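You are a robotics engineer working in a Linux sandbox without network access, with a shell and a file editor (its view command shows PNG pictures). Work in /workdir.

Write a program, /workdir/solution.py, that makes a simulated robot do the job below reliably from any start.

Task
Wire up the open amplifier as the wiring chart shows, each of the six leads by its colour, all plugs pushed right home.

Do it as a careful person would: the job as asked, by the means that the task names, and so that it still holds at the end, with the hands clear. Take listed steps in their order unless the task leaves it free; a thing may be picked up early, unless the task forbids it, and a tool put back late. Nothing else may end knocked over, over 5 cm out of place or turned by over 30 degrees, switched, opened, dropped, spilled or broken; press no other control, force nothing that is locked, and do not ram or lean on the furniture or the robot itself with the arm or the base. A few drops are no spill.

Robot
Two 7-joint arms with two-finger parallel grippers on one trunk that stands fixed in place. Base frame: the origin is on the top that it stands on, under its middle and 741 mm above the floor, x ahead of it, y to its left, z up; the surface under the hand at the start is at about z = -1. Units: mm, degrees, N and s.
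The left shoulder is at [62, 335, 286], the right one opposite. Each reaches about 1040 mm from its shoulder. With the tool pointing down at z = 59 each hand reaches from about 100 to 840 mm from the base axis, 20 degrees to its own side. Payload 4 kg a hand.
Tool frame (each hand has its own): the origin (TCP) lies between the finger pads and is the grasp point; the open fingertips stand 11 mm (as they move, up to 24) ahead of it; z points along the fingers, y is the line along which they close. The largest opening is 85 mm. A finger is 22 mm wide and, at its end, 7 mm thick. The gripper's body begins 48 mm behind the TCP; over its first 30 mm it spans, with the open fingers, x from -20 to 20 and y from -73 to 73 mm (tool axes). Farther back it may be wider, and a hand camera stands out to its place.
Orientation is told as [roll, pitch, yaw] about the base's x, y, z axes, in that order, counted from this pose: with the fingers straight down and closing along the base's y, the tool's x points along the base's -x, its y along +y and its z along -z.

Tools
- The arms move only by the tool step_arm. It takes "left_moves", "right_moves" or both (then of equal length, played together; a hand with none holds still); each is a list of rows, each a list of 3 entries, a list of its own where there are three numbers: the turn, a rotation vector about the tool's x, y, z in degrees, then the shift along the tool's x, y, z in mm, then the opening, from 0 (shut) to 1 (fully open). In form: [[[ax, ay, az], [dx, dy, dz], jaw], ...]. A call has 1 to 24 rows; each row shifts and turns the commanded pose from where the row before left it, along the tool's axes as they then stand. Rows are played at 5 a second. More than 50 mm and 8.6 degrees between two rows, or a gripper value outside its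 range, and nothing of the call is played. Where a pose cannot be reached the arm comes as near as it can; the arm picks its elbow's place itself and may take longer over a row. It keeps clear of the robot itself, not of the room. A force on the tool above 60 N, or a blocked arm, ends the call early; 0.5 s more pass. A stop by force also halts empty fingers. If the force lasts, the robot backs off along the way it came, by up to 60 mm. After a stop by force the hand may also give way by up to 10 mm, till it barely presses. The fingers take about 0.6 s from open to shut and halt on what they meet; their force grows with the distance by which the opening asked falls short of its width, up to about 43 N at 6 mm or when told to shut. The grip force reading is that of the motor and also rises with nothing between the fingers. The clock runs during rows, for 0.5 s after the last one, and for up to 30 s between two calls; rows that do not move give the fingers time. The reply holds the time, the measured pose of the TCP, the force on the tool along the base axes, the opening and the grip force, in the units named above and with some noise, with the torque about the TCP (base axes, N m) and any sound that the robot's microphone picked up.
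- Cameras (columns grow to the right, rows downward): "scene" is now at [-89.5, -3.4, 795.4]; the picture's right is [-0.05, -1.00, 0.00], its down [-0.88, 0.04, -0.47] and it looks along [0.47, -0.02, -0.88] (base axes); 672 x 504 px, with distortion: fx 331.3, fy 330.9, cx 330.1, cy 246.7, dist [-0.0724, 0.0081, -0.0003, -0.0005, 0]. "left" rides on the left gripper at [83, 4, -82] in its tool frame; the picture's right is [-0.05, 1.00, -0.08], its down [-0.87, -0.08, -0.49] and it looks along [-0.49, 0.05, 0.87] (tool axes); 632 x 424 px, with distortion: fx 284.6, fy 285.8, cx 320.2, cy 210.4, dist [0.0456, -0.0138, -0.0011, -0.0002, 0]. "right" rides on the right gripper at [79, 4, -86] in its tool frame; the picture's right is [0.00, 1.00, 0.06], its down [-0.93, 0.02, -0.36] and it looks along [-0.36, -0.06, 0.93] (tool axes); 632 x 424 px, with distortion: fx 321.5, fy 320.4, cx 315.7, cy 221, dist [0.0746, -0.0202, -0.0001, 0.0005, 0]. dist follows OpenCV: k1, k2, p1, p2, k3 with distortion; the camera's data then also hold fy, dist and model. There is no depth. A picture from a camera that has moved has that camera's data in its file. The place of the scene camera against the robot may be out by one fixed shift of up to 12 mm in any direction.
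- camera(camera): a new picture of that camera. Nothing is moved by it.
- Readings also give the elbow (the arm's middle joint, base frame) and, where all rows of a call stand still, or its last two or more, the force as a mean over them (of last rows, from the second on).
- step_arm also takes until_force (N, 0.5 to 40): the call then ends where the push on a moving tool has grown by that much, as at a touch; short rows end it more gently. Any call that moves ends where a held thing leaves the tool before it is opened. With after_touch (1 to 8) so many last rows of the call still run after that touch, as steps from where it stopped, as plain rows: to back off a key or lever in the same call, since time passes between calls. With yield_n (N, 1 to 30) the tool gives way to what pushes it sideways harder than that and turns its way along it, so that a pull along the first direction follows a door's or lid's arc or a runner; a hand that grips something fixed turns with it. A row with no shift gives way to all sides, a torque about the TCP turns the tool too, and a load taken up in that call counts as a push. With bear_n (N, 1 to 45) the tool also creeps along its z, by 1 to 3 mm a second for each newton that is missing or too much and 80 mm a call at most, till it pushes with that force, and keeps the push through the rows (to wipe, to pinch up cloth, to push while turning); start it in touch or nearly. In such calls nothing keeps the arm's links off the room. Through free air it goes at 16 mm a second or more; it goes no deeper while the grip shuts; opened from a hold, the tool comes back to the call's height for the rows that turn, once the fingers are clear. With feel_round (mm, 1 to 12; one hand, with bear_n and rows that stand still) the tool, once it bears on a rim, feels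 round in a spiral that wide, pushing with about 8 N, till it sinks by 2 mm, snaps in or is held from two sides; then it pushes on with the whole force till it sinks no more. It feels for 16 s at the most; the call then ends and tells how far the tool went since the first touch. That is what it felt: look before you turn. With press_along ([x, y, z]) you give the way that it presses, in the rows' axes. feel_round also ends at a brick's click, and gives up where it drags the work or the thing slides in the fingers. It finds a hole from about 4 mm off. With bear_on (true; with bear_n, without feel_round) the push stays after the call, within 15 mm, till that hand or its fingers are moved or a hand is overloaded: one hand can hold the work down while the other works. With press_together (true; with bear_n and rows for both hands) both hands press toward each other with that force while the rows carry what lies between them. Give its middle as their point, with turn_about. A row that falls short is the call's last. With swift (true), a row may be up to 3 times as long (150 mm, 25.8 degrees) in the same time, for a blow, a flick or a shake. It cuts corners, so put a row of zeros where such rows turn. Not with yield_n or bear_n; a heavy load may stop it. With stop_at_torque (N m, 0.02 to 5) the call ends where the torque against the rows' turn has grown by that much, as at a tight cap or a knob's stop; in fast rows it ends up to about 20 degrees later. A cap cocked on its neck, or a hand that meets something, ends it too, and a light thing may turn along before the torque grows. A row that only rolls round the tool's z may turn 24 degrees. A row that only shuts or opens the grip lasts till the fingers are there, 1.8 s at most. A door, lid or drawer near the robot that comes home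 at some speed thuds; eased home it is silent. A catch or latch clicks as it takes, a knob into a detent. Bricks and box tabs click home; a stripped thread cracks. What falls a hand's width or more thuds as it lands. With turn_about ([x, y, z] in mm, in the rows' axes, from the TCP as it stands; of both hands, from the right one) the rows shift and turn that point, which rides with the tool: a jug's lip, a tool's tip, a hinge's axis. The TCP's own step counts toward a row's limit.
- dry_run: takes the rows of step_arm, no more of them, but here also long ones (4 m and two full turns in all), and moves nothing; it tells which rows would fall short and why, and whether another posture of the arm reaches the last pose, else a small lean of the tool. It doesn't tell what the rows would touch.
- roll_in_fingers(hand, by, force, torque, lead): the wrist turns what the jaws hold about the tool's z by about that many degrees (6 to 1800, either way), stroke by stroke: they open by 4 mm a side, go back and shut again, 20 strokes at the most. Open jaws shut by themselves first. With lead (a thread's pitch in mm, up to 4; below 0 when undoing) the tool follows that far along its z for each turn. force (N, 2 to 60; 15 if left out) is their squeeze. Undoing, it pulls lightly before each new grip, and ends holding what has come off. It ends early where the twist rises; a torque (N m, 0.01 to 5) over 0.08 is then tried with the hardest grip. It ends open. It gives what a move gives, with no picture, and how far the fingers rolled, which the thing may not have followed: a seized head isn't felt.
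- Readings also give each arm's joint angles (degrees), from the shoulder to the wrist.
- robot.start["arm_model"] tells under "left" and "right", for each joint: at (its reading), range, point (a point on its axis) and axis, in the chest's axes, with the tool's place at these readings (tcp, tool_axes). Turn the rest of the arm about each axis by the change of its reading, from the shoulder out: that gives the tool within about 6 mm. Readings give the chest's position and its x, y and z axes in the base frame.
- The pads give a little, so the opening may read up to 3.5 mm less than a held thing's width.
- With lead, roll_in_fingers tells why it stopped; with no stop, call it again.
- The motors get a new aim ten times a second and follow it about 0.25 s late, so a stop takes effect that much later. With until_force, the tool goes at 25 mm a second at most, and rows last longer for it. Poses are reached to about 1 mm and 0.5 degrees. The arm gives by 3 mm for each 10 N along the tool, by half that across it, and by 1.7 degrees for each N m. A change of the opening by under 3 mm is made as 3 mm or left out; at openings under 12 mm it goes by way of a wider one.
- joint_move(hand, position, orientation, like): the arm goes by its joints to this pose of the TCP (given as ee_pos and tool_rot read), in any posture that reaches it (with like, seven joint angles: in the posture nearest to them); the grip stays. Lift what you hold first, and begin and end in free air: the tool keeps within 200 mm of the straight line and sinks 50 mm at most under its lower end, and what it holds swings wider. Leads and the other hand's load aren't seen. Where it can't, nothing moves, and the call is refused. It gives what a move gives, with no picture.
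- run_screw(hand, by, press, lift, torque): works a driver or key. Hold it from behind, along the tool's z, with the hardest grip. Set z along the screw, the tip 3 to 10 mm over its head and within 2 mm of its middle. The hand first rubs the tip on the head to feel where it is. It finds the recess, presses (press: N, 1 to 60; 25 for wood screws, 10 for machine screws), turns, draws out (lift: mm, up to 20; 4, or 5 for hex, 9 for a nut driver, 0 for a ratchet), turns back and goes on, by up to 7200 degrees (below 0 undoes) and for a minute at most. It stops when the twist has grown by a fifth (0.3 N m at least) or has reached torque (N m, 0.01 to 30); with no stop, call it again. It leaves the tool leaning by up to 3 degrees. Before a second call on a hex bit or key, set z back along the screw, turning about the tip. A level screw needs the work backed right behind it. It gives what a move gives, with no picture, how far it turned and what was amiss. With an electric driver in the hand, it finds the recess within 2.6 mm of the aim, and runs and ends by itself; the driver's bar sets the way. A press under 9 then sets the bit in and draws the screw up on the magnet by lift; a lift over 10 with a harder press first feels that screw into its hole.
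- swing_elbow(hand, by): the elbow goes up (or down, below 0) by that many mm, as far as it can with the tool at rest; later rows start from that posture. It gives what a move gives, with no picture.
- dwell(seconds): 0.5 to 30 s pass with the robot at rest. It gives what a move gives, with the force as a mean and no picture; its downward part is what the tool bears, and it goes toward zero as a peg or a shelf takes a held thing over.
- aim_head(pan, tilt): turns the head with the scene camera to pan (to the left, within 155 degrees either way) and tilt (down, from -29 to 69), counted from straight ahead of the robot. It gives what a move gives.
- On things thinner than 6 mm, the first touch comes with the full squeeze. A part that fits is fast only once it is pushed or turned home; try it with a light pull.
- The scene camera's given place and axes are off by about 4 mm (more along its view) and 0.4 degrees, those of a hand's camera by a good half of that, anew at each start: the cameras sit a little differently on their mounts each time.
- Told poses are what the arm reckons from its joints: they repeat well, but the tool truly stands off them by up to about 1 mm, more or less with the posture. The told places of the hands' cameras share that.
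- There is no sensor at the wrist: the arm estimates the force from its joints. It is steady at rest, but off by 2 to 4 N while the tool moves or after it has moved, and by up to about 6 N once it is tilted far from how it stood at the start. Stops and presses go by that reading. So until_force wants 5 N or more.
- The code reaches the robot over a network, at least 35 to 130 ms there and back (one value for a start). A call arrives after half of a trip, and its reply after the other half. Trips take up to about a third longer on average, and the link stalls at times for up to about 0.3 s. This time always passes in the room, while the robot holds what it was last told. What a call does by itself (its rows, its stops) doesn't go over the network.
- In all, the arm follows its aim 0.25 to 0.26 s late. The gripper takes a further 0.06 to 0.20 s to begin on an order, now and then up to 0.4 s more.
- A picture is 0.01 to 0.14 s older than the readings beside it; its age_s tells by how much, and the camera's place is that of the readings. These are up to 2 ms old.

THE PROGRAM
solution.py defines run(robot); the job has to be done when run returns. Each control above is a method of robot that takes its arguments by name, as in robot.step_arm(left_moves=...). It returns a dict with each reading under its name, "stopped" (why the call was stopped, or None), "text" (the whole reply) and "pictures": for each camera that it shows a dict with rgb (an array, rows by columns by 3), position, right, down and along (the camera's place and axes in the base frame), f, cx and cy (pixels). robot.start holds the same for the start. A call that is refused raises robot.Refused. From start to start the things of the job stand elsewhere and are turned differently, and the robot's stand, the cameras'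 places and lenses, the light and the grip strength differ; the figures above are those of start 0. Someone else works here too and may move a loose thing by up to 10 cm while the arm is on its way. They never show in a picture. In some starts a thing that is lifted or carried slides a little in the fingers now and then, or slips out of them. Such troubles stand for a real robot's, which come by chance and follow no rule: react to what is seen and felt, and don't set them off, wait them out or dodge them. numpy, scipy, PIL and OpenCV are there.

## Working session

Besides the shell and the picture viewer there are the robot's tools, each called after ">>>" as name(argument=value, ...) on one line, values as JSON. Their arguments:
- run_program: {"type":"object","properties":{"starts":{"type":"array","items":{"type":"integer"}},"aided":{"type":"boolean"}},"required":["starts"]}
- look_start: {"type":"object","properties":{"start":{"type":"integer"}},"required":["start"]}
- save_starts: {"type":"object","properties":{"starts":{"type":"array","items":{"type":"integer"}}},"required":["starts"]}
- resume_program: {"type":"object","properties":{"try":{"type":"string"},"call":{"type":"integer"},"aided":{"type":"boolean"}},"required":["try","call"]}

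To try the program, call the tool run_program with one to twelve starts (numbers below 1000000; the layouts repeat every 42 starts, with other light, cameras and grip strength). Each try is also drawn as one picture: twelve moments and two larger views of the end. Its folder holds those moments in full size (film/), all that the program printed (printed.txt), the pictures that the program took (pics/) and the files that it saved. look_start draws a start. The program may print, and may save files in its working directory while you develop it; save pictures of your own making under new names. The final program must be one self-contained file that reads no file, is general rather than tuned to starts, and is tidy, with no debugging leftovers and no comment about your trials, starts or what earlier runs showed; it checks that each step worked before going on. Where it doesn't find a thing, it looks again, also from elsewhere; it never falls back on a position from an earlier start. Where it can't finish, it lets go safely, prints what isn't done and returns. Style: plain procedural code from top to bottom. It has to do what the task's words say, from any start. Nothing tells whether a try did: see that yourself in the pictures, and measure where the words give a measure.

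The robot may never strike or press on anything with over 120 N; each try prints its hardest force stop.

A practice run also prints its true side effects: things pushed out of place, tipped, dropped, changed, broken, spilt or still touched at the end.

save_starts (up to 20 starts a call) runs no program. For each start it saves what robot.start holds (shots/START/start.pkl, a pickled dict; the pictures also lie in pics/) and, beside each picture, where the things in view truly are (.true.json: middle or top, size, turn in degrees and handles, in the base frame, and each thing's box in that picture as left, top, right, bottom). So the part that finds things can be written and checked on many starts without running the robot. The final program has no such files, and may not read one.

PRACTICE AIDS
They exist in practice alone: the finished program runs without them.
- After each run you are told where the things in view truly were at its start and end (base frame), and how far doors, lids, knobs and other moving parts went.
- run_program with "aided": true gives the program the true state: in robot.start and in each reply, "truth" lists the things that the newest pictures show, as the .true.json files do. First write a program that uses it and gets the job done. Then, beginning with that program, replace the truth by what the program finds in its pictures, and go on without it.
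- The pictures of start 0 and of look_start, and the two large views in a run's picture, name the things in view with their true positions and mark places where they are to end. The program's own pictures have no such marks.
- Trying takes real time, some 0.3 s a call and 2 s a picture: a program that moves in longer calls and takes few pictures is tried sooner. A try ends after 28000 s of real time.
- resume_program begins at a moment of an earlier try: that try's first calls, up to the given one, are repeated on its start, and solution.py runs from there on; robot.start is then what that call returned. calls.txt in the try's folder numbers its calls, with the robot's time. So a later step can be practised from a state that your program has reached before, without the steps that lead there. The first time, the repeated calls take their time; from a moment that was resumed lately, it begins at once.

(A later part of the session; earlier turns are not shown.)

>>> run_program(starts=[249,236], aided=true)

```text
start 249: the program crashed; ended at 286 s after 100 calls; force stops 0; side effects: none; picture: runs/036_start249/film.png
truly, at the start (base frame, mm): yellow lead middle [157.0, 213.0, -2.0]; yellow plug middle [109.0, 143.0, 2.0], turned -8.0 degrees; yellow plug middle [205.0, 140.0, 2.0], turned -169.0 degrees; red lead middle [196.0, -273.0, -2.0]; red plug middle [146.0, -216.0, 2.0], turned 5.0 degrees; red plug middle [223.0, -189.0, 2.0], turned 6.0 degrees; white lead middle [295.0, 377.0, -2.0]; white plug middle [286.0, 286.0, 2.0], turned 28.0 degrees; white plug middle [350.0, 336.0, 2.0], turned -12.0 degrees; green lead middle [341.0, -217.0, -2.0]; green plug middle [277.0, -188.0, 2.0], turned 30.0 degrees; green plug middle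 [315.0, -129.0, 2.0], turned 40.0 degrees; blue lead middle [425.0, 317.0, -2.0]; blue plug middle [398.0, 237.0, 2.0], turned -165.0 degrees; blue plug middle [501.0, 265.0, 2.0], turned -147.0 degrees; purple lead middle [417.0, -257.0, -2.0]
truly, at the end (base frame, mm): yellow lead middle [157.0, 213.0, -2.0]; yellow plug middle [109.0, 143.0, 2.0], turned -8.0 degrees; yellow plug middle [205.0, 140.0, 2.0], turned -169.0 degrees; red lead middle [279.0, -23.0, 42.0]; red plug middle [180.0, 6.0, 2.0], turned 48.0 degrees; red plug middle [341.0, 17.0, 52.0], turned -153.0 degrees; white lead middle [295.0, 377.0, -2.0]; white plug middle [286.0, 286.0, 2.0], turned 28.0 degrees; white plug middle [350.0, 336.0, 2.0], turned -12.0 degrees; green lead middle [344.0, -215.0, -2.0]; green plug middle [278.0, -187.0, 2.0], turned 34.0 degrees; green plug middle [316.0, -130.0, 2.0], turned 51.0 degrees; blue lead middle [425.0, 317.0, -2.0]; purple lead middle [417.0, -257.0, -2.0]; purple plug middle [460.0, -176.0, 2.0], turned 141.0 degrees; purple plug middle [488.0, -263.0, 2.0], turned -91.0 degrees
Traceback (most recent call last):
  File "solution.py", line 2222, in run
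    try: _run(Counted(robot));say('END',W.seated)
         ~~~~^^^^^^^^^^^^^^^^
  File "solution.py", line 2110, in run
    wire_lead(colour)
    ~~~~~~~~~^^^^^^^^
  File "solution.py", line 2042, in wire_lead
    take_stock(colour)
    ~~~~~~~~~~^^^^^^^^
  File "solution.py", line 1959, in take_stock
    press_stray_plug(colour, socket)
    ~~~~~~~~~~~~~~~~^^^^^^^^^^^^^^^^
  File "solution.py", line 2240, in press_stray_plug
    _truth.update(face=np.array([8.,0,32]),c=c,sh=0,k=0,first=None);_psp(c,s);_truth.pop('face');say('  STRAY',s,s in W.seated)
                                                                    ~~~~^^^^^
  File "solution.py", line 1854, in press_stray_plug
    if press_shoulder(grip.hand, top, grip, False, SHOULDER_PUSH):
       ~~~~~~~~~~~~~~^^^^^^^^^^^^^^^^^^^^^^^^^^^^^^^^^^^^^^^^^^^^
  File "solution.py", line 2130, in g
    r=f(*a,**k);after(r,*a,**k);return r
  File "solution.py", line 1686, in press_shoulder
    home = top + PLUG_BODY * W.scale * UP - option.R @ PAD_CORNER + (min(option.lean, 55) - 46) / 10 * option.side
                                            ^^^^^^^^
AttributeError: 'types.SimpleNamespace' object has no attribute 'R'

start 236: the program crashed; ended at 272 s after 104 calls; force stops 0; side effects: none; picture: runs/036_start236/film.png
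truly, at the start (base frame, mm): yellow lead middle [153.0, 341.0, -3.0]; yellow plug middle [130.0, 280.0, 1.0], turned -24.0 degrees; yellow plug middle [190.0, 267.0, 1.0], turned -166.0 degrees; red lead middle [200.0, -234.0, -3.0]; red plug middle [161.0, -193.0, 1.0], turned 41.0 degrees; red plug middle [149.0, -164.0, 1.0], turned 55.0 degrees; white lead middle [205.0, 370.0, -3.0]; white plug middle [261.0, 311.0, 1.0], turned 63.0 degrees; white plug middle [279.0, 357.0, 1.0], turned -101.0 degrees; green lead middle [332.0, -230.0, -3.0]; green plug middle [334.0, -138.0, 1.0], turned 156.0 degrees; green plug middle [385.0, -184.0, 1.0], turned -22.0 degrees; blue lead middle [418.0, 387.0, -3.0]; blue plug middle [375.0, 325.0, 1.0], turned -7.0 degrees; blue plug middle [406.0, 313.0, 1.0], turned 137.0 degrees; purple lead middle [458.0, -193.0, -3.0]
truly, at the end (base frame, mm): yellow lead middle [153.0, 341.0, -3.0]; yellow plug middle [130.0, 280.0, 1.0], turned -24.0 degrees; yellow plug middle [190.0, 267.0, 1.0], turned -166.0 degrees; red lead middle [236.0, 28.0, 57.0]; red plug middle [129.0, 40.0, 4.0], turned -53.0 degrees; red plug middle [317.0, 59.0, 52.0], turned -160.0 degrees; white lead middle [205.0, 370.0, -3.0]; white plug middle [261.0, 311.0, 1.0], turned 63.0 degrees; white plug middle [279.0, 357.0, 1.0], turned -101.0 degrees; green lead middle [332.0, -230.0, -3.0]; green plug middle [334.0, -138.0, 1.0], turned 156.0 degrees; green plug middle [385.0, -184.0, 1.0], turned -22.0 degrees; blue lead middle [418.0, 387.0, -3.0]; blue plug middle [375.0, 325.0, 1.0], turned -7.0 degrees; blue plug middle [406.0, 313.0, 1.0], turned 137.0 degrees; purple lead middle [458.0, -193.0, -3.0]
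Traceback (most recent call last):
  File "solution.py", line 2222, in run
    try: _run(Counted(robot));say('END',W.seated)
         ~~~~^^^^^^^^^^^^^^^^
  File "solution.py", line 2110, in run
    wire_lead(colour)
    ~~~~~~~~~^^^^^^^^
  File "solution.py", line 2042, in wire_lead
    take_stock(colour)
    ~~~~~~~~~~^^^^^^^^
  File "solution.py", line 1959, in take_stock
    press_stray_plug(colour, socket)
    ~~~~~~~~~~~~~~~~^^^^^^^^^^^^^^^^
  File "solution.py", line 2240, in press_stray_plug
    _truth.update(face=np.array([8.,0,32]),c=c,sh=0,k=0,first=None);_psp(c,s);_truth.pop('face');say('  STRAY',s,s in W.seated)
                                                                    ~~~~^^^^^
  File "solution.py", line 1854, in press_stray_plug
    if press_shoulder(grip.hand, top, grip, False, SHOULDER_PUSH):
       ~~~~~~~~~~~~~~^^^^^^^^^^^^^^^^^^^^^^^^^^^^^^^^^^^^^^^^^^^^
  File "solution.py", line 2130, in g
    r=f(*a,**k);after(r,*a,**k);return r
  File "solution.py", line 1686, in press_shoulder
    home = top + PLUG_BODY * W.scale * UP - option.R @ PAD_CORNER + (min(option.lean, 55) - 46) / 10 * option.side
                                            ^^^^^^^^
AttributeError: 'types.SimpleNamespace' object has no attribute 'R'
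```

```bash
cd /workdir && wc -l src/*.py && cat src/40_plan.py
```

```text
   122 src/00_head.py
   245 src/10_arm.py
   223 src/20_move.py
   447 src/30_see.py
   394 src/40_plan.py
   687 src/50_job.py
  2118 total


# ---------------------------------------------------------------- choosing grips and places

LEANS = np.array([35.0, 40.0, 45.0, 50.0, 55.0, 65.0, 75.0])
SIDES = np.radians(np.arange(0, 360, 10))
WAYS = np.radians(np.arange(0, 360, 12))
LANDING_DISTANCES = (180.0, 210.0, 240.0)
# The first plug of a lead comes in this high over the sockets: low enough to leave the other one trailing far out.
TOW_HEIGHT = 42.0
# Nearer to the robot than this, the mast and the arms' bases leave a hand little room.
ROOMY_FROM = 160.0
# How far behind its face a plug is held: to be plugged in, and to be moved by its body, its nose or its cord.
GRIP_BACK, BODY_BACK, NOSE_BACK, CORD_BACK = 19.3, 12.5, 1.0, 39.0
AROUND_PLUG = grid(range(-44, 32, 4), range(-24, 25, 4)).reshape(-1, 2)


def opening(back=GRIP_BACK, play=4.5):
    return 2 * ((CORD_RADIUS if back == CORD_BACK else PLUG_RADIUS) * W.scale + play)


def grip_point(plug, back):
    """Where a plug is pinched.  Its cord sags below its axis."""
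    return plug.face - back * W.scale * plug.axis - 2.5 * UP * (back == CORD_BACK)


def on_bench(xy):
    return at_height(xy, resting_height(0.0))


def open_sockets(colour):
    return [socket for socket in W.wiring[colour] if socket not in W.seated]


def anchor_of(colour):
    """The socket that a half-done lead hangs on, or None."""
    return next((socket for socket in W.wiring[colour] if socket in W.seated), None)


def loose_plugs(colour):
    anchor = anchor_of(colour)
    plugs = [plug for plug in W.plugs if plug.colour == colour
             and (anchor is None or norm(plug.face - socket_top(anchor)) < CORD_LENGTH + 60)]
    return sorted(plugs, key=lambda plug: -plug.score)[:len(open_sockets(colour))]


def mate_within(plug, distance):
    """Whether the lead's other plug lies that close by, as it does where the cord is twisted."""
    return any(near is not plug and norm(middle_of(near) - middle_of(plug)) < distance
               for near in loose_plugs(plug.colour))


def crowding(hand, plug, p, R, gap):
    """The cost of the other plugs and cords that lie where the fingers come down."""
    tips = np.vstack([hand_points(hand, gap)[0], box_points((-11, 11), (-gap / 2, gap / 2), (14, FINGERTIP), 3)])
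    tips = p[:, None] + tips @ np.swapaxes(R, 1, 2)
    low = tips[..., 2] < W.bench + 13
    ground = W.ground[cells(tips)]
    cost = 20 * (low & (ground > 0) & (ground != ground_code(plug.colour))).sum(1) / np.maximum(low.sum(1), 1)
    for near in (near for colour in TINTS for near in loose_plugs(colour) if near is not plug):
        ends = near.face - np.array([[3], [PLUG_BODY - 1]]) * W.scale * near.axis
        room = segment_distance(at_height(tips, np.maximum(tips[..., 2] - 2, ends[:, 2].mean())), *ends).min(1)
        cost += np.where(room > 4.5, np.maximum(8.5 - room, 0), np.inf)
    return cost


def rate_picks(hand, plug, back, leans, flips):
    """For ways to take hold of a plug: their postures, costs and the openings to come down with."""
    point = grip_point(plug, back)
    p, R = pick_pose(point, plug.axis, leans, flips)
    q, cost = rate_poses(hand, p, R, opening())
    cost += 12 * max(1.68 - plug.score, 0)
    wide, narrow = crowding(hand, plug, p, R, opening()), crowding(hand, plug, p, R, opening(back, 2.5)) + 1
    tried = sum(3.0 * (np.abs(leans - lean) < 8) + 2 for who, where, lean in W.tried_grips
                if who == hand and norm(where - point) < 6)
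    return q, cost + np.minimum(wide, narrow) + tried, np.where(wide <= narrow, opening(), opening(back, 2.5))


def seated_pose(top, side, lean):
    return grip_pose(top + GRIP_BACK * W.scale * UP, -UP, side, lean)


def rate_insertions(hand, socket):
    """Postures and costs, by lean and side, of holding a plug in a socket."""
    leans, sides = grid(LEANS, SIDES).reshape(-1, 2).T
    q, cost = rate_poses(hand, *seated_pose(socket_top(socket), heading(sides), leans), opening())
    cost += np.maximum(leans - 55, 0) / 6 + np.maximum(45 - leans, 0) / 12
    for away in socket_top(list(W.seated)) - socket_top(socket):
        hides_the_hole = (norm(away) < 70) & (norm(away - norm(away) * heading(sides)) < 13)
        cost += 3 * hides_the_hole
    cost += sum(2.0 * (heading(sides) @ side > 0.9) for who, where, side in W.tried_sides
                if (who, where) == (hand, socket))
    return q.reshape(len(LEANS), -1, 7), cost.reshape(len(LEANS), -1)


def rate_lies(middles, axes, onward):
    """The cost of taking a plug from each of some places on the bench, given what follows for each hand and lean."""
    points = middles - (GRIP_BACK - BODY_BACK) * W.scale * axes
    least = np.full(len(points), np.inf)
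    for hand in HANDS:
        for k in np.argsort(onward[hand]):
            todo = np.flatnonzero(least > onward[hand][k] + 0.3)
            if len(todo):
                cost = rate_poses(hand, *pick_pose(points[todo], axes[todo], LEANS[k]), opening())[1]
                least[todo] = np.minimum(least[todo], cost + onward[hand][k])
    return least


def ground_cost(colour, points):
    """How badly patches of points (the last axis but one) are taken up by other things."""
    ground = W.ground[cells(points)]
    blocked = ((W.heights[1][cells(points)] > 0) | (ground == FOREIGN)) & (off_case(points) > 14)
    return (15 * blocked + 30 * ((ground > 0) & (ground != ground_code(colour))) + (ground == UNSEEN)).mean(-1)


def rate_landings(colour, first, second):
    """The best places, counted from the first socket, to set down the lead's other plug, and their costs.
    From there its cord draws it in, and may hold it aslant where it climbs over the case's wall."""
    top = socket_top(first)
    ways, spans, twists, aslant = grid(WAYS, (140, 160, 180), (-0.4, 0.4), (0, 1)).reshape(-1, 4).T
    middles = top + W.scale * spans[:, None] * heading(ways + twists / 2)
    tilt = aslant * np.clip((105 - off_case(middles)) / 130, 0, 0.5)
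    middles[:, 2] = resting_height(tilt)
    axes = np.cos(tilt)[:, None] * heading(ways + twists) - np.sin(tilt)[:, None] * UP
    W.seated[first] = colour
    update_heights()
    lies = rate_lies(middles, axes, {hand: rate_insertions(hand, second)[1].min(1) for hand in HANDS})
    del W.seated[first]
    update_heights()

    def strip(start, end, half_width):
        return plug_points(top, heading(WAYS), grid(np.arange(start, end, 3),
                                                    np.arange(-half_width, half_width + 1, 3)).reshape(-1, 2))

    cost = ((np.minimum(lies, 12) + np.maximum(75 - off_case(middles), 0) / 12).reshape(len(WAYS), -1).mean(1)
            + 5 * np.isinf(lies).reshape(len(WAYS), -1).all(1)
            + ground_cost(colour, strip(110, 220, 36)) + 8 * (W.loops[cells(strip(10, 130, 9))] > 148 * W.scale).mean(1)
            + 10 * (W.heights[0][cells(strip(10, 200, 6))] > 68 * W.scale).any(1)
            + sum(5.0 * (heading(WAYS) @ unit(way) > 0.9) for where, way in W.tried_landings if where == first))
    cost = np.concatenate([cost + ground_cost(colour, strip(170, far + 35, 45)) * (far - 135) / 140 + (240 - far) / 50
                           for far in LANDING_DISTANCES])
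    best = np.argsort(cost)[:24]
    return W.scale * np.vstack([far * heading(WAYS) for far in LANDING_DISTANCES])[best], cost[best]


def rate_tows(hand, p, R, landings):
    """The cost of the hand's way in from each landing to each pose at a socket."""
    cost = np.zeros((len(p), len(landings)))
    for share, rise in ((1.0, 240), (0.85, TOW_HEIGHT), (0.55, TOW_HEIGHT), (0.25, TOW_HEIGHT)):
        i, j = np.nonzero(np.isfinite(cost))
        on_way = p[i] + share * landings[j] + rise * UP
        tips, body, _ = hand_clearance(hand, on_way, R[i], opening(play=0))
        cost[i, j] += (0.3 * postures(hand, on_way, R[i])[1] + 0.4 * np.sqrt(depth_in_loops(hand, on_way, R[i]))
                       + np.where(np.minimum(tips, body) > 5, 0, np.inf))
    return cost


def deliveries(colour):
    """For each hand and lean, the ways to put a plug of this lead into a socket."""
    sockets, anchor = open_sockets(colour), anchor_of(colour)
    found = {hand: [[] for _ in LEANS] for hand in HANDS}
    for socket in sockets:
        landings, landing_cost = rate_landings(colour, socket, sum(sockets) - socket) if anchor is None else ([None], 0)
        for hand in HANDS:
            q, cost = rate_insertions(hand, socket)
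            k, j = np.nonzero(np.isfinite(cost))
            sides = heading(SIDES[j])
            p, R = seated_pose(socket_top(socket), sides, LEANS[k])
            if anchor is None:
                extra = (landing_cost + rate_tows(hand, p, R, landings)
                         + 2.5 * np.maximum(sides @ unit(landings).T + 0.3, 0))
            else:
                extra = 3 * np.maximum(sides @ unit(socket_top(anchor) - socket_top(socket)), 0)[:, None]
            for i in np.flatnonzero(np.isfinite(extra.min(1))):
                found[hand][k[i]].append(SimpleNamespace(cost=cost[k[i], j[i]] + extra[i].min(), socket=socket,
                                                         side=sides[i], lean=LEANS[k[i]], q=q[k[i], j[i]], R=R[i],
                                                         landing=landings[extra[i].argmin()]))
    return found


def ranked(options, q):
    """The cost of the best delivery from a posture, and those that come close to it, the cheapest first.
    A plug whose lead is already plugged in should be turned little."""
    costs = [option.cost + np.abs(option.q - q).max() / (80 if option.landing is None else 160) for option in options]
    return min(costs), [options[i] for i in np.argsort(costs) if costs[i] < min(costs) + 4]


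def cheapest(plans):
    return min((plan for plan in plans if plan and np.isfinite(plan.cost)), key=lambda plan: plan.cost, default=None)


def best_pick(colour, options):
    """The cheapest grip with which a plug of this lead goes straight into a socket, or None."""
    picks = []
    for plug in loose_plugs(colour):
        for hand in HANDS:
            q, cost, gap = rate_picks(hand, plug, GRIP_BACK, LEANS, 1.0)
            for k in np.flatnonzero(np.isfinite(cost)):
                if options[hand][k]:
                    least, onward = ranked(options[hand][k], q[k])
                    picks.append(SimpleNamespace(kind="pick", cost=cost[k] + least, hand=hand, plug=plug, back=GRIP_BACK,
                                                 lean=LEANS[k], flip=1.0, gap=gap[k], onward=onward))
    return cheapest(picks)


def best_grip(socket):
    """The cheapest way to get at a plug that stands in a socket, or None."""
    grips = []
    for hand in HANDS:
        cost = rate_insertions(hand, socket)[1]
        k, j = np.unravel_index(cost.argmin(), cost.shape)
        grips.append(SimpleNamespace(cost=cost[k, j], hand=hand, socket=socket, side=heading(SIDES[j]), lean=LEANS[k]))
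    return cheapest(grips)


def best_pull(colour, surcharge):
    """The cheapest grip with which the one seated plug of a lead is pulled out and delivered anew, or None."""
    socket, pulls = anchor_of(colour), []
    del W.seated[socket]
    update_heights()
    options = deliveries(colour)
    for hand in HANDS:
        q, cost = rate_insertions(hand, socket)
        for k, j in enumerate(cost.argmin(1)):
            if np.isfinite(cost[k, j]) and options[hand][k]:
                least, onward = ranked(options[hand][k], q[k, j])
                pulls.append(SimpleNamespace(kind="pull", cost=surcharge + cost[k, j] + least, hand=hand,
                                             socket=socket, side=heading(SIDES[j]), lean=LEANS[k], onward=onward))
    W.seated[socket] = colour
    update_heights()
    return cheapest(pulls)


def best_take_out(colour, blocked):
    """The cheapest way to lay one plug of a finished lead back on the bench, its cord clear of a socket; or None."""
    pulls = []
    ways, twists = grid(WAYS, (-0.7, 0, 0.7)).reshape(-1, 2).T
    for socket in W.wiring[colour]:
        del W.seated[socket]
        update_heights()
        anchor = socket_top(anchor_of(colour))
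        points, axes = on_bench(anchor + 155 * W.scale * heading(ways)), heading(ways + twists)
        room = (ground_cost(colour, plug_points(points, axes, AROUND_PLUG)) + np.maximum(50 - off_case(points), 0) / 4
                + 6 * (heading(ways) @ unit(socket_top(blocked) - anchor) > 0.9) + np.abs(twists))
        for hand in HANDS:
            q, cost = rate_insertions(hand, socket)
            for k, j in enumerate(cost.argmin(1)):
                p, R = pick_pose(points, axes, LEANS[k])
                end_q, total = rate_poses(hand, p, R, opening())
                total += cost[k, j] + room + np.abs(end_q - q[k, j]).max(1) / 80
                targets = [(p[i], R[i], end_q[i]) for i in np.argsort(total)[:8] if np.isfinite(total[i])]
                pulls.append(SimpleNamespace(cost=total.min(), hand=hand, socket=socket, side=heading(SIDES[j]),
                                             lean=LEANS[k], onward=targets))
        W.seated[socket] = colour
    update_heights()
    return cheapest(pulls)


def rate_new_lies(plug, options):
    """Places and axes near a plug to which it may be moved, with the cost of going on from there."""
    anchor = anchor_of(plug.colour)
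    yaws = np.radians(np.arange(0, 360, 20))
    xy = grid(np.arange(-275, 276, 25), np.arange(-275, 276, 25)).reshape(-1, 2)
    xy = plug.face[:2] + xy[norm(xy) <= 275]
    lane = np.linspace(middle_of(plug)[:2], xy, 40, axis=1)
    xy = xy[(W.heights[0][cells(lane[:, 6:])] < 30).all(1) & (W.ground[cells(xy)] >= BARE) & (off_case(xy) > 35)]
    middles, axes = on_bench(np.repeat(xy, len(yaws), 0)), heading(np.tile(yaws, len(xy)))
    cost = norm(middles - plug.face) / 250 + np.maximum(ROOMY_FROM - middles[:, 0], 0) / 25
    cost += ground_cost(plug.colour, plug_points(middles, axes, AROUND_PLUG))
    for near in (near for near in loose_plugs(plug.colour) if near is not plug):
        span = middles - middle_of(near)
        cost += np.maximum(150 - norm(span), 0) / 20 + 0.5 * (1 - (unit(span) * axes).sum(1))
    if anchor is not None:
        span = (middles - 20 * axes - socket_top(anchor)) * [1, 1, 0]
        bend = 1 - (unit(span) * axes).sum(1)
        cost += np.where(27 + np.hypot(norm(span), 80) + 25 * bend < CORD_LENGTH * W.scale, bend, np.inf)
    onward = {hand: np.array([min((option.cost for option in by_lean), default=np.inf) for by_lean in options[hand]])
              for hand in HANDS}
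    ok = cost < 8
    lies = np.full(len(middles), np.inf)
    lies[ok] = rate_lies(middles[ok], axes[ok], onward)
    capped = np.minimum(lies, lies.min(initial=99) + 8).reshape(-1, len(yaws))
    return middles, axes, cost + 0.5 * lies + 0.25 * (np.roll(capped, 1, 1) + np.roll(capped, -1, 1)).ravel()


def best_move(colour, options, surcharge):
    """The cheapest way to lay a plug of this lead where it can be taken for its socket, or None."""
    moves = []
    leans, flips = grid((-20, 0, 25, 45), (1, -1)).reshape(-1, 2).T
    leans = leans * flips
    for plug in loose_plugs(colour):
        middles, axes, onward = rate_new_lies(plug, options)
        best = [i for i in np.argsort(onward)[:150] if np.isfinite(onward[i])]
        grips = {BODY_BACK: 0.0, NOSE_BACK: 1.5, CORD_BACK: 8.0 if mate_within(plug, 30) else 3.0}
        for hand, back in ((hand, back) for hand in HANDS for back in grips if best):
            q, cost, gap = rate_picks(hand, plug, back, leans, flips)
            for k in np.flatnonzero(np.isfinite(cost)):
                p, R = pick_pose(middles[best] - (back - BODY_BACK) * W.scale * axes[best], axes[best], leans[k], flips[k])
                end_q, total = rate_poses(hand, p, R, opening())
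                total += cost[k] + onward[best] + np.abs(end_q - q[k]).max(1) / 90 + grips[back]
                targets = [(p[i], R[i], end_q[i]) for i in np.argsort(total)[:5] if np.isfinite(total[i])]
                if targets:
                    moves.append(SimpleNamespace(kind="move", cost=surcharge + total.min(), hand=hand, plug=plug,
                                                 back=back, lean=leans[k], flip=flips[k], gap=gap[k], onward=targets))
    return cheapest(moves)


def cord_stretches(colour):
    """Middles and directions of the places where a lead's cord has been seen to run alone and fairly straight."""
    pieces, _ = ndimage.label((W.ground == ground_code(colour)) & (W.heights[1] == 0), np.ones((3, 3)))
    cord = MAP_XY[(np.bincount(pieces.ravel()) > 60)[pieces] & (pieces > 0)]
    stretches = []
    for point in cord:
        near = cord[norm(cord - point) < 14]
        spread, ways = np.linalg.eigh(np.cov(near.T))
        if spread[0] < 4 and spread[1] > 45 and all(norm(point - done[0]) > 10 for done in stretches):
            stretches.append((near.mean(0), ways[:, 1]))
    middles, ways = np.reshape(stretches, (-1, 2, 2)).transpose(1, 0, 2)
    return at_height(middles, W.bench + CORD_RADIUS), at_height(ways, 0.0)


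def best_drag(colour, surcharge):
    """The cheapest way to take a loose lead and draw it out into the open, or None.
    It is taken by its cord, or askew by a plug, which then turns between the pads."""
    drags = []
    leans, flips = grid((-45, -25, 0, 25, 45), (1, -1)).reshape(-1, 2).T
    ways, spans = grid(WAYS, (130, 180, 230, 280)).reshape(-1, 2).T
    pulls = spans[:, None] * heading(ways)
    holds_at = [(SimpleNamespace(colour=colour), point, axis, opening()) for point, axis in zip(*cord_stretches(colour))]
    holds_at += [(plug, middle_of(plug), axis, opening(play=14)) for plug in loose_plugs(colour)
                 for axis in turn(UP, (-0.9, -0.45, 0.45, 0.9)) @ unit(plug.axis * [1, 1, 0])]
    for part, point, axis, gap in holds_at:
        ends = point + pulls
        trail = plug_points(ends, heading(ways), grid(range(-130, 20, 5), range(-25, 26, 5)).reshape(-1, 2))
        lane = plug_points(np.linspace(point, ends, 50, axis=1)[:, 5:], heading(ways)[:, None], grid([0], (-12, 0, 12))[0])
        room = (spans / 150 + ground_cost(colour, trail) + ground_cost(colour, lane).mean(1)
                + np.maximum(ROOMY_FROM + 20 - trail[..., 0], 0).mean(1) / 12
                + np.maximum(70 - off_case(trail), 0).mean(1) / 6
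                + np.where((W.heights[0][cells(lane)] > 0).any((1, 2)) | (W.ground[cells(ends)] < BARE), np.inf, 0))
        for plug, radius in ((plug, radius) for plug in loose_plugs(colour) for radius in (20, 40)):
            room += ground_cost(colour, (middle_of(plug) + pulls)[:, None] + radius * heading(WAYS))
        best = np.argsort(room)[:12]
        extra = (min([norm(middle_of(plug) - point) for plug in loose_plugs(colour)] + [100]) / 50
                 + sum(3.0 for _, where, _ in W.tried_grips if norm(where - point) < 12))
        for hand in HANDS:
            p, R = pick_pose(point, axis, leans, flips)
            q, cost = rate_poses(hand, p, R, gap)
            cost += crowding(hand, part, p, R, gap) + np.abs(leans) / 20 + extra
            for k in (k for k in np.argsort(cost)[:2] if np.isfinite(cost[k])):
                end_q, total = rate_poses(hand, p[k] + pulls[best] + 10 * UP, np.tile(R[k], (len(best), 1, 1)), opening())
                total += cost[k] + room[best] + np.where(np.abs(end_q - q[k]).max(1) < 110, 0, np.inf)
                drags.append(SimpleNamespace(kind="drag", cost=surcharge + total.min(), hand=hand, point=point, p=p[k],
                                             R=R[k], gap=gap, pull=pulls[best[total.argmin()]]))
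    return cheapest(drags)


def least_cost(options):
    return min((option.cost for hand in HANDS for by_lean in options[hand] for option in by_lean), default=40.0)


def best_step(colour):
    """The cheapest thing to do next with a lead, or None; and by how much it is dearer than the delivery alone.
    The longer a lead has been worked on in vain, the sooner it is laid out anew; but no drag takes a twist out."""
    options, vain = deliveries(colour), W.vain_steps[colour]
    least, step = least_cost(options), best_pick(colour, options)
    for_moving, for_laying_out = 6 + vain.count("move") ** 2, 10 - 1.5 * len(vain)
    if anchor_of(colour) is not None:
        for_laying_out -= 8 * vain.count("pinch")
    elif any(mate_within(plug, 30) for plug in loose_plugs(colour)):
        for_laying_out += 6
    if step is None or step.cost > least + for_moving + 1:
        step = cheapest([step, best_move(colour, options, for_moving)])
    if step is None or step.cost > least + for_laying_out + 4:
        step = cheapest([step, best_drag(colour, least + for_laying_out) if anchor_of(colour) is None
                         else best_pull(colour, for_laying_out + 5)])
    return step, step.cost - least if step else np.inf


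def wiring_order():
    """The order of the leads in which the finished ones stand least in the way, chosen from the last one back."""
    def effort(colour, finished):
        W.seated = {socket: done for done in finished for socket in W.wiring[done]}
        W.ground = np.where(np.isin(ground, [ground_code(done) for done in finished]), BARE, ground)
        update_heights()
        return least_cost(deliveries(colour)) ** 2

    ground, colours = W.ground, []
    if_first = {colour: effort(colour, []) for colour in W.wiring}
    while if_first:
        colours.insert(0, min(if_first, key=lambda colour: effort(colour, set(if_first) - {colour}) - if_first[colour]))
        del if_first[colours[0]]
    W.seated, W.ground = {}, ground
    update_heights()
    return colours
```

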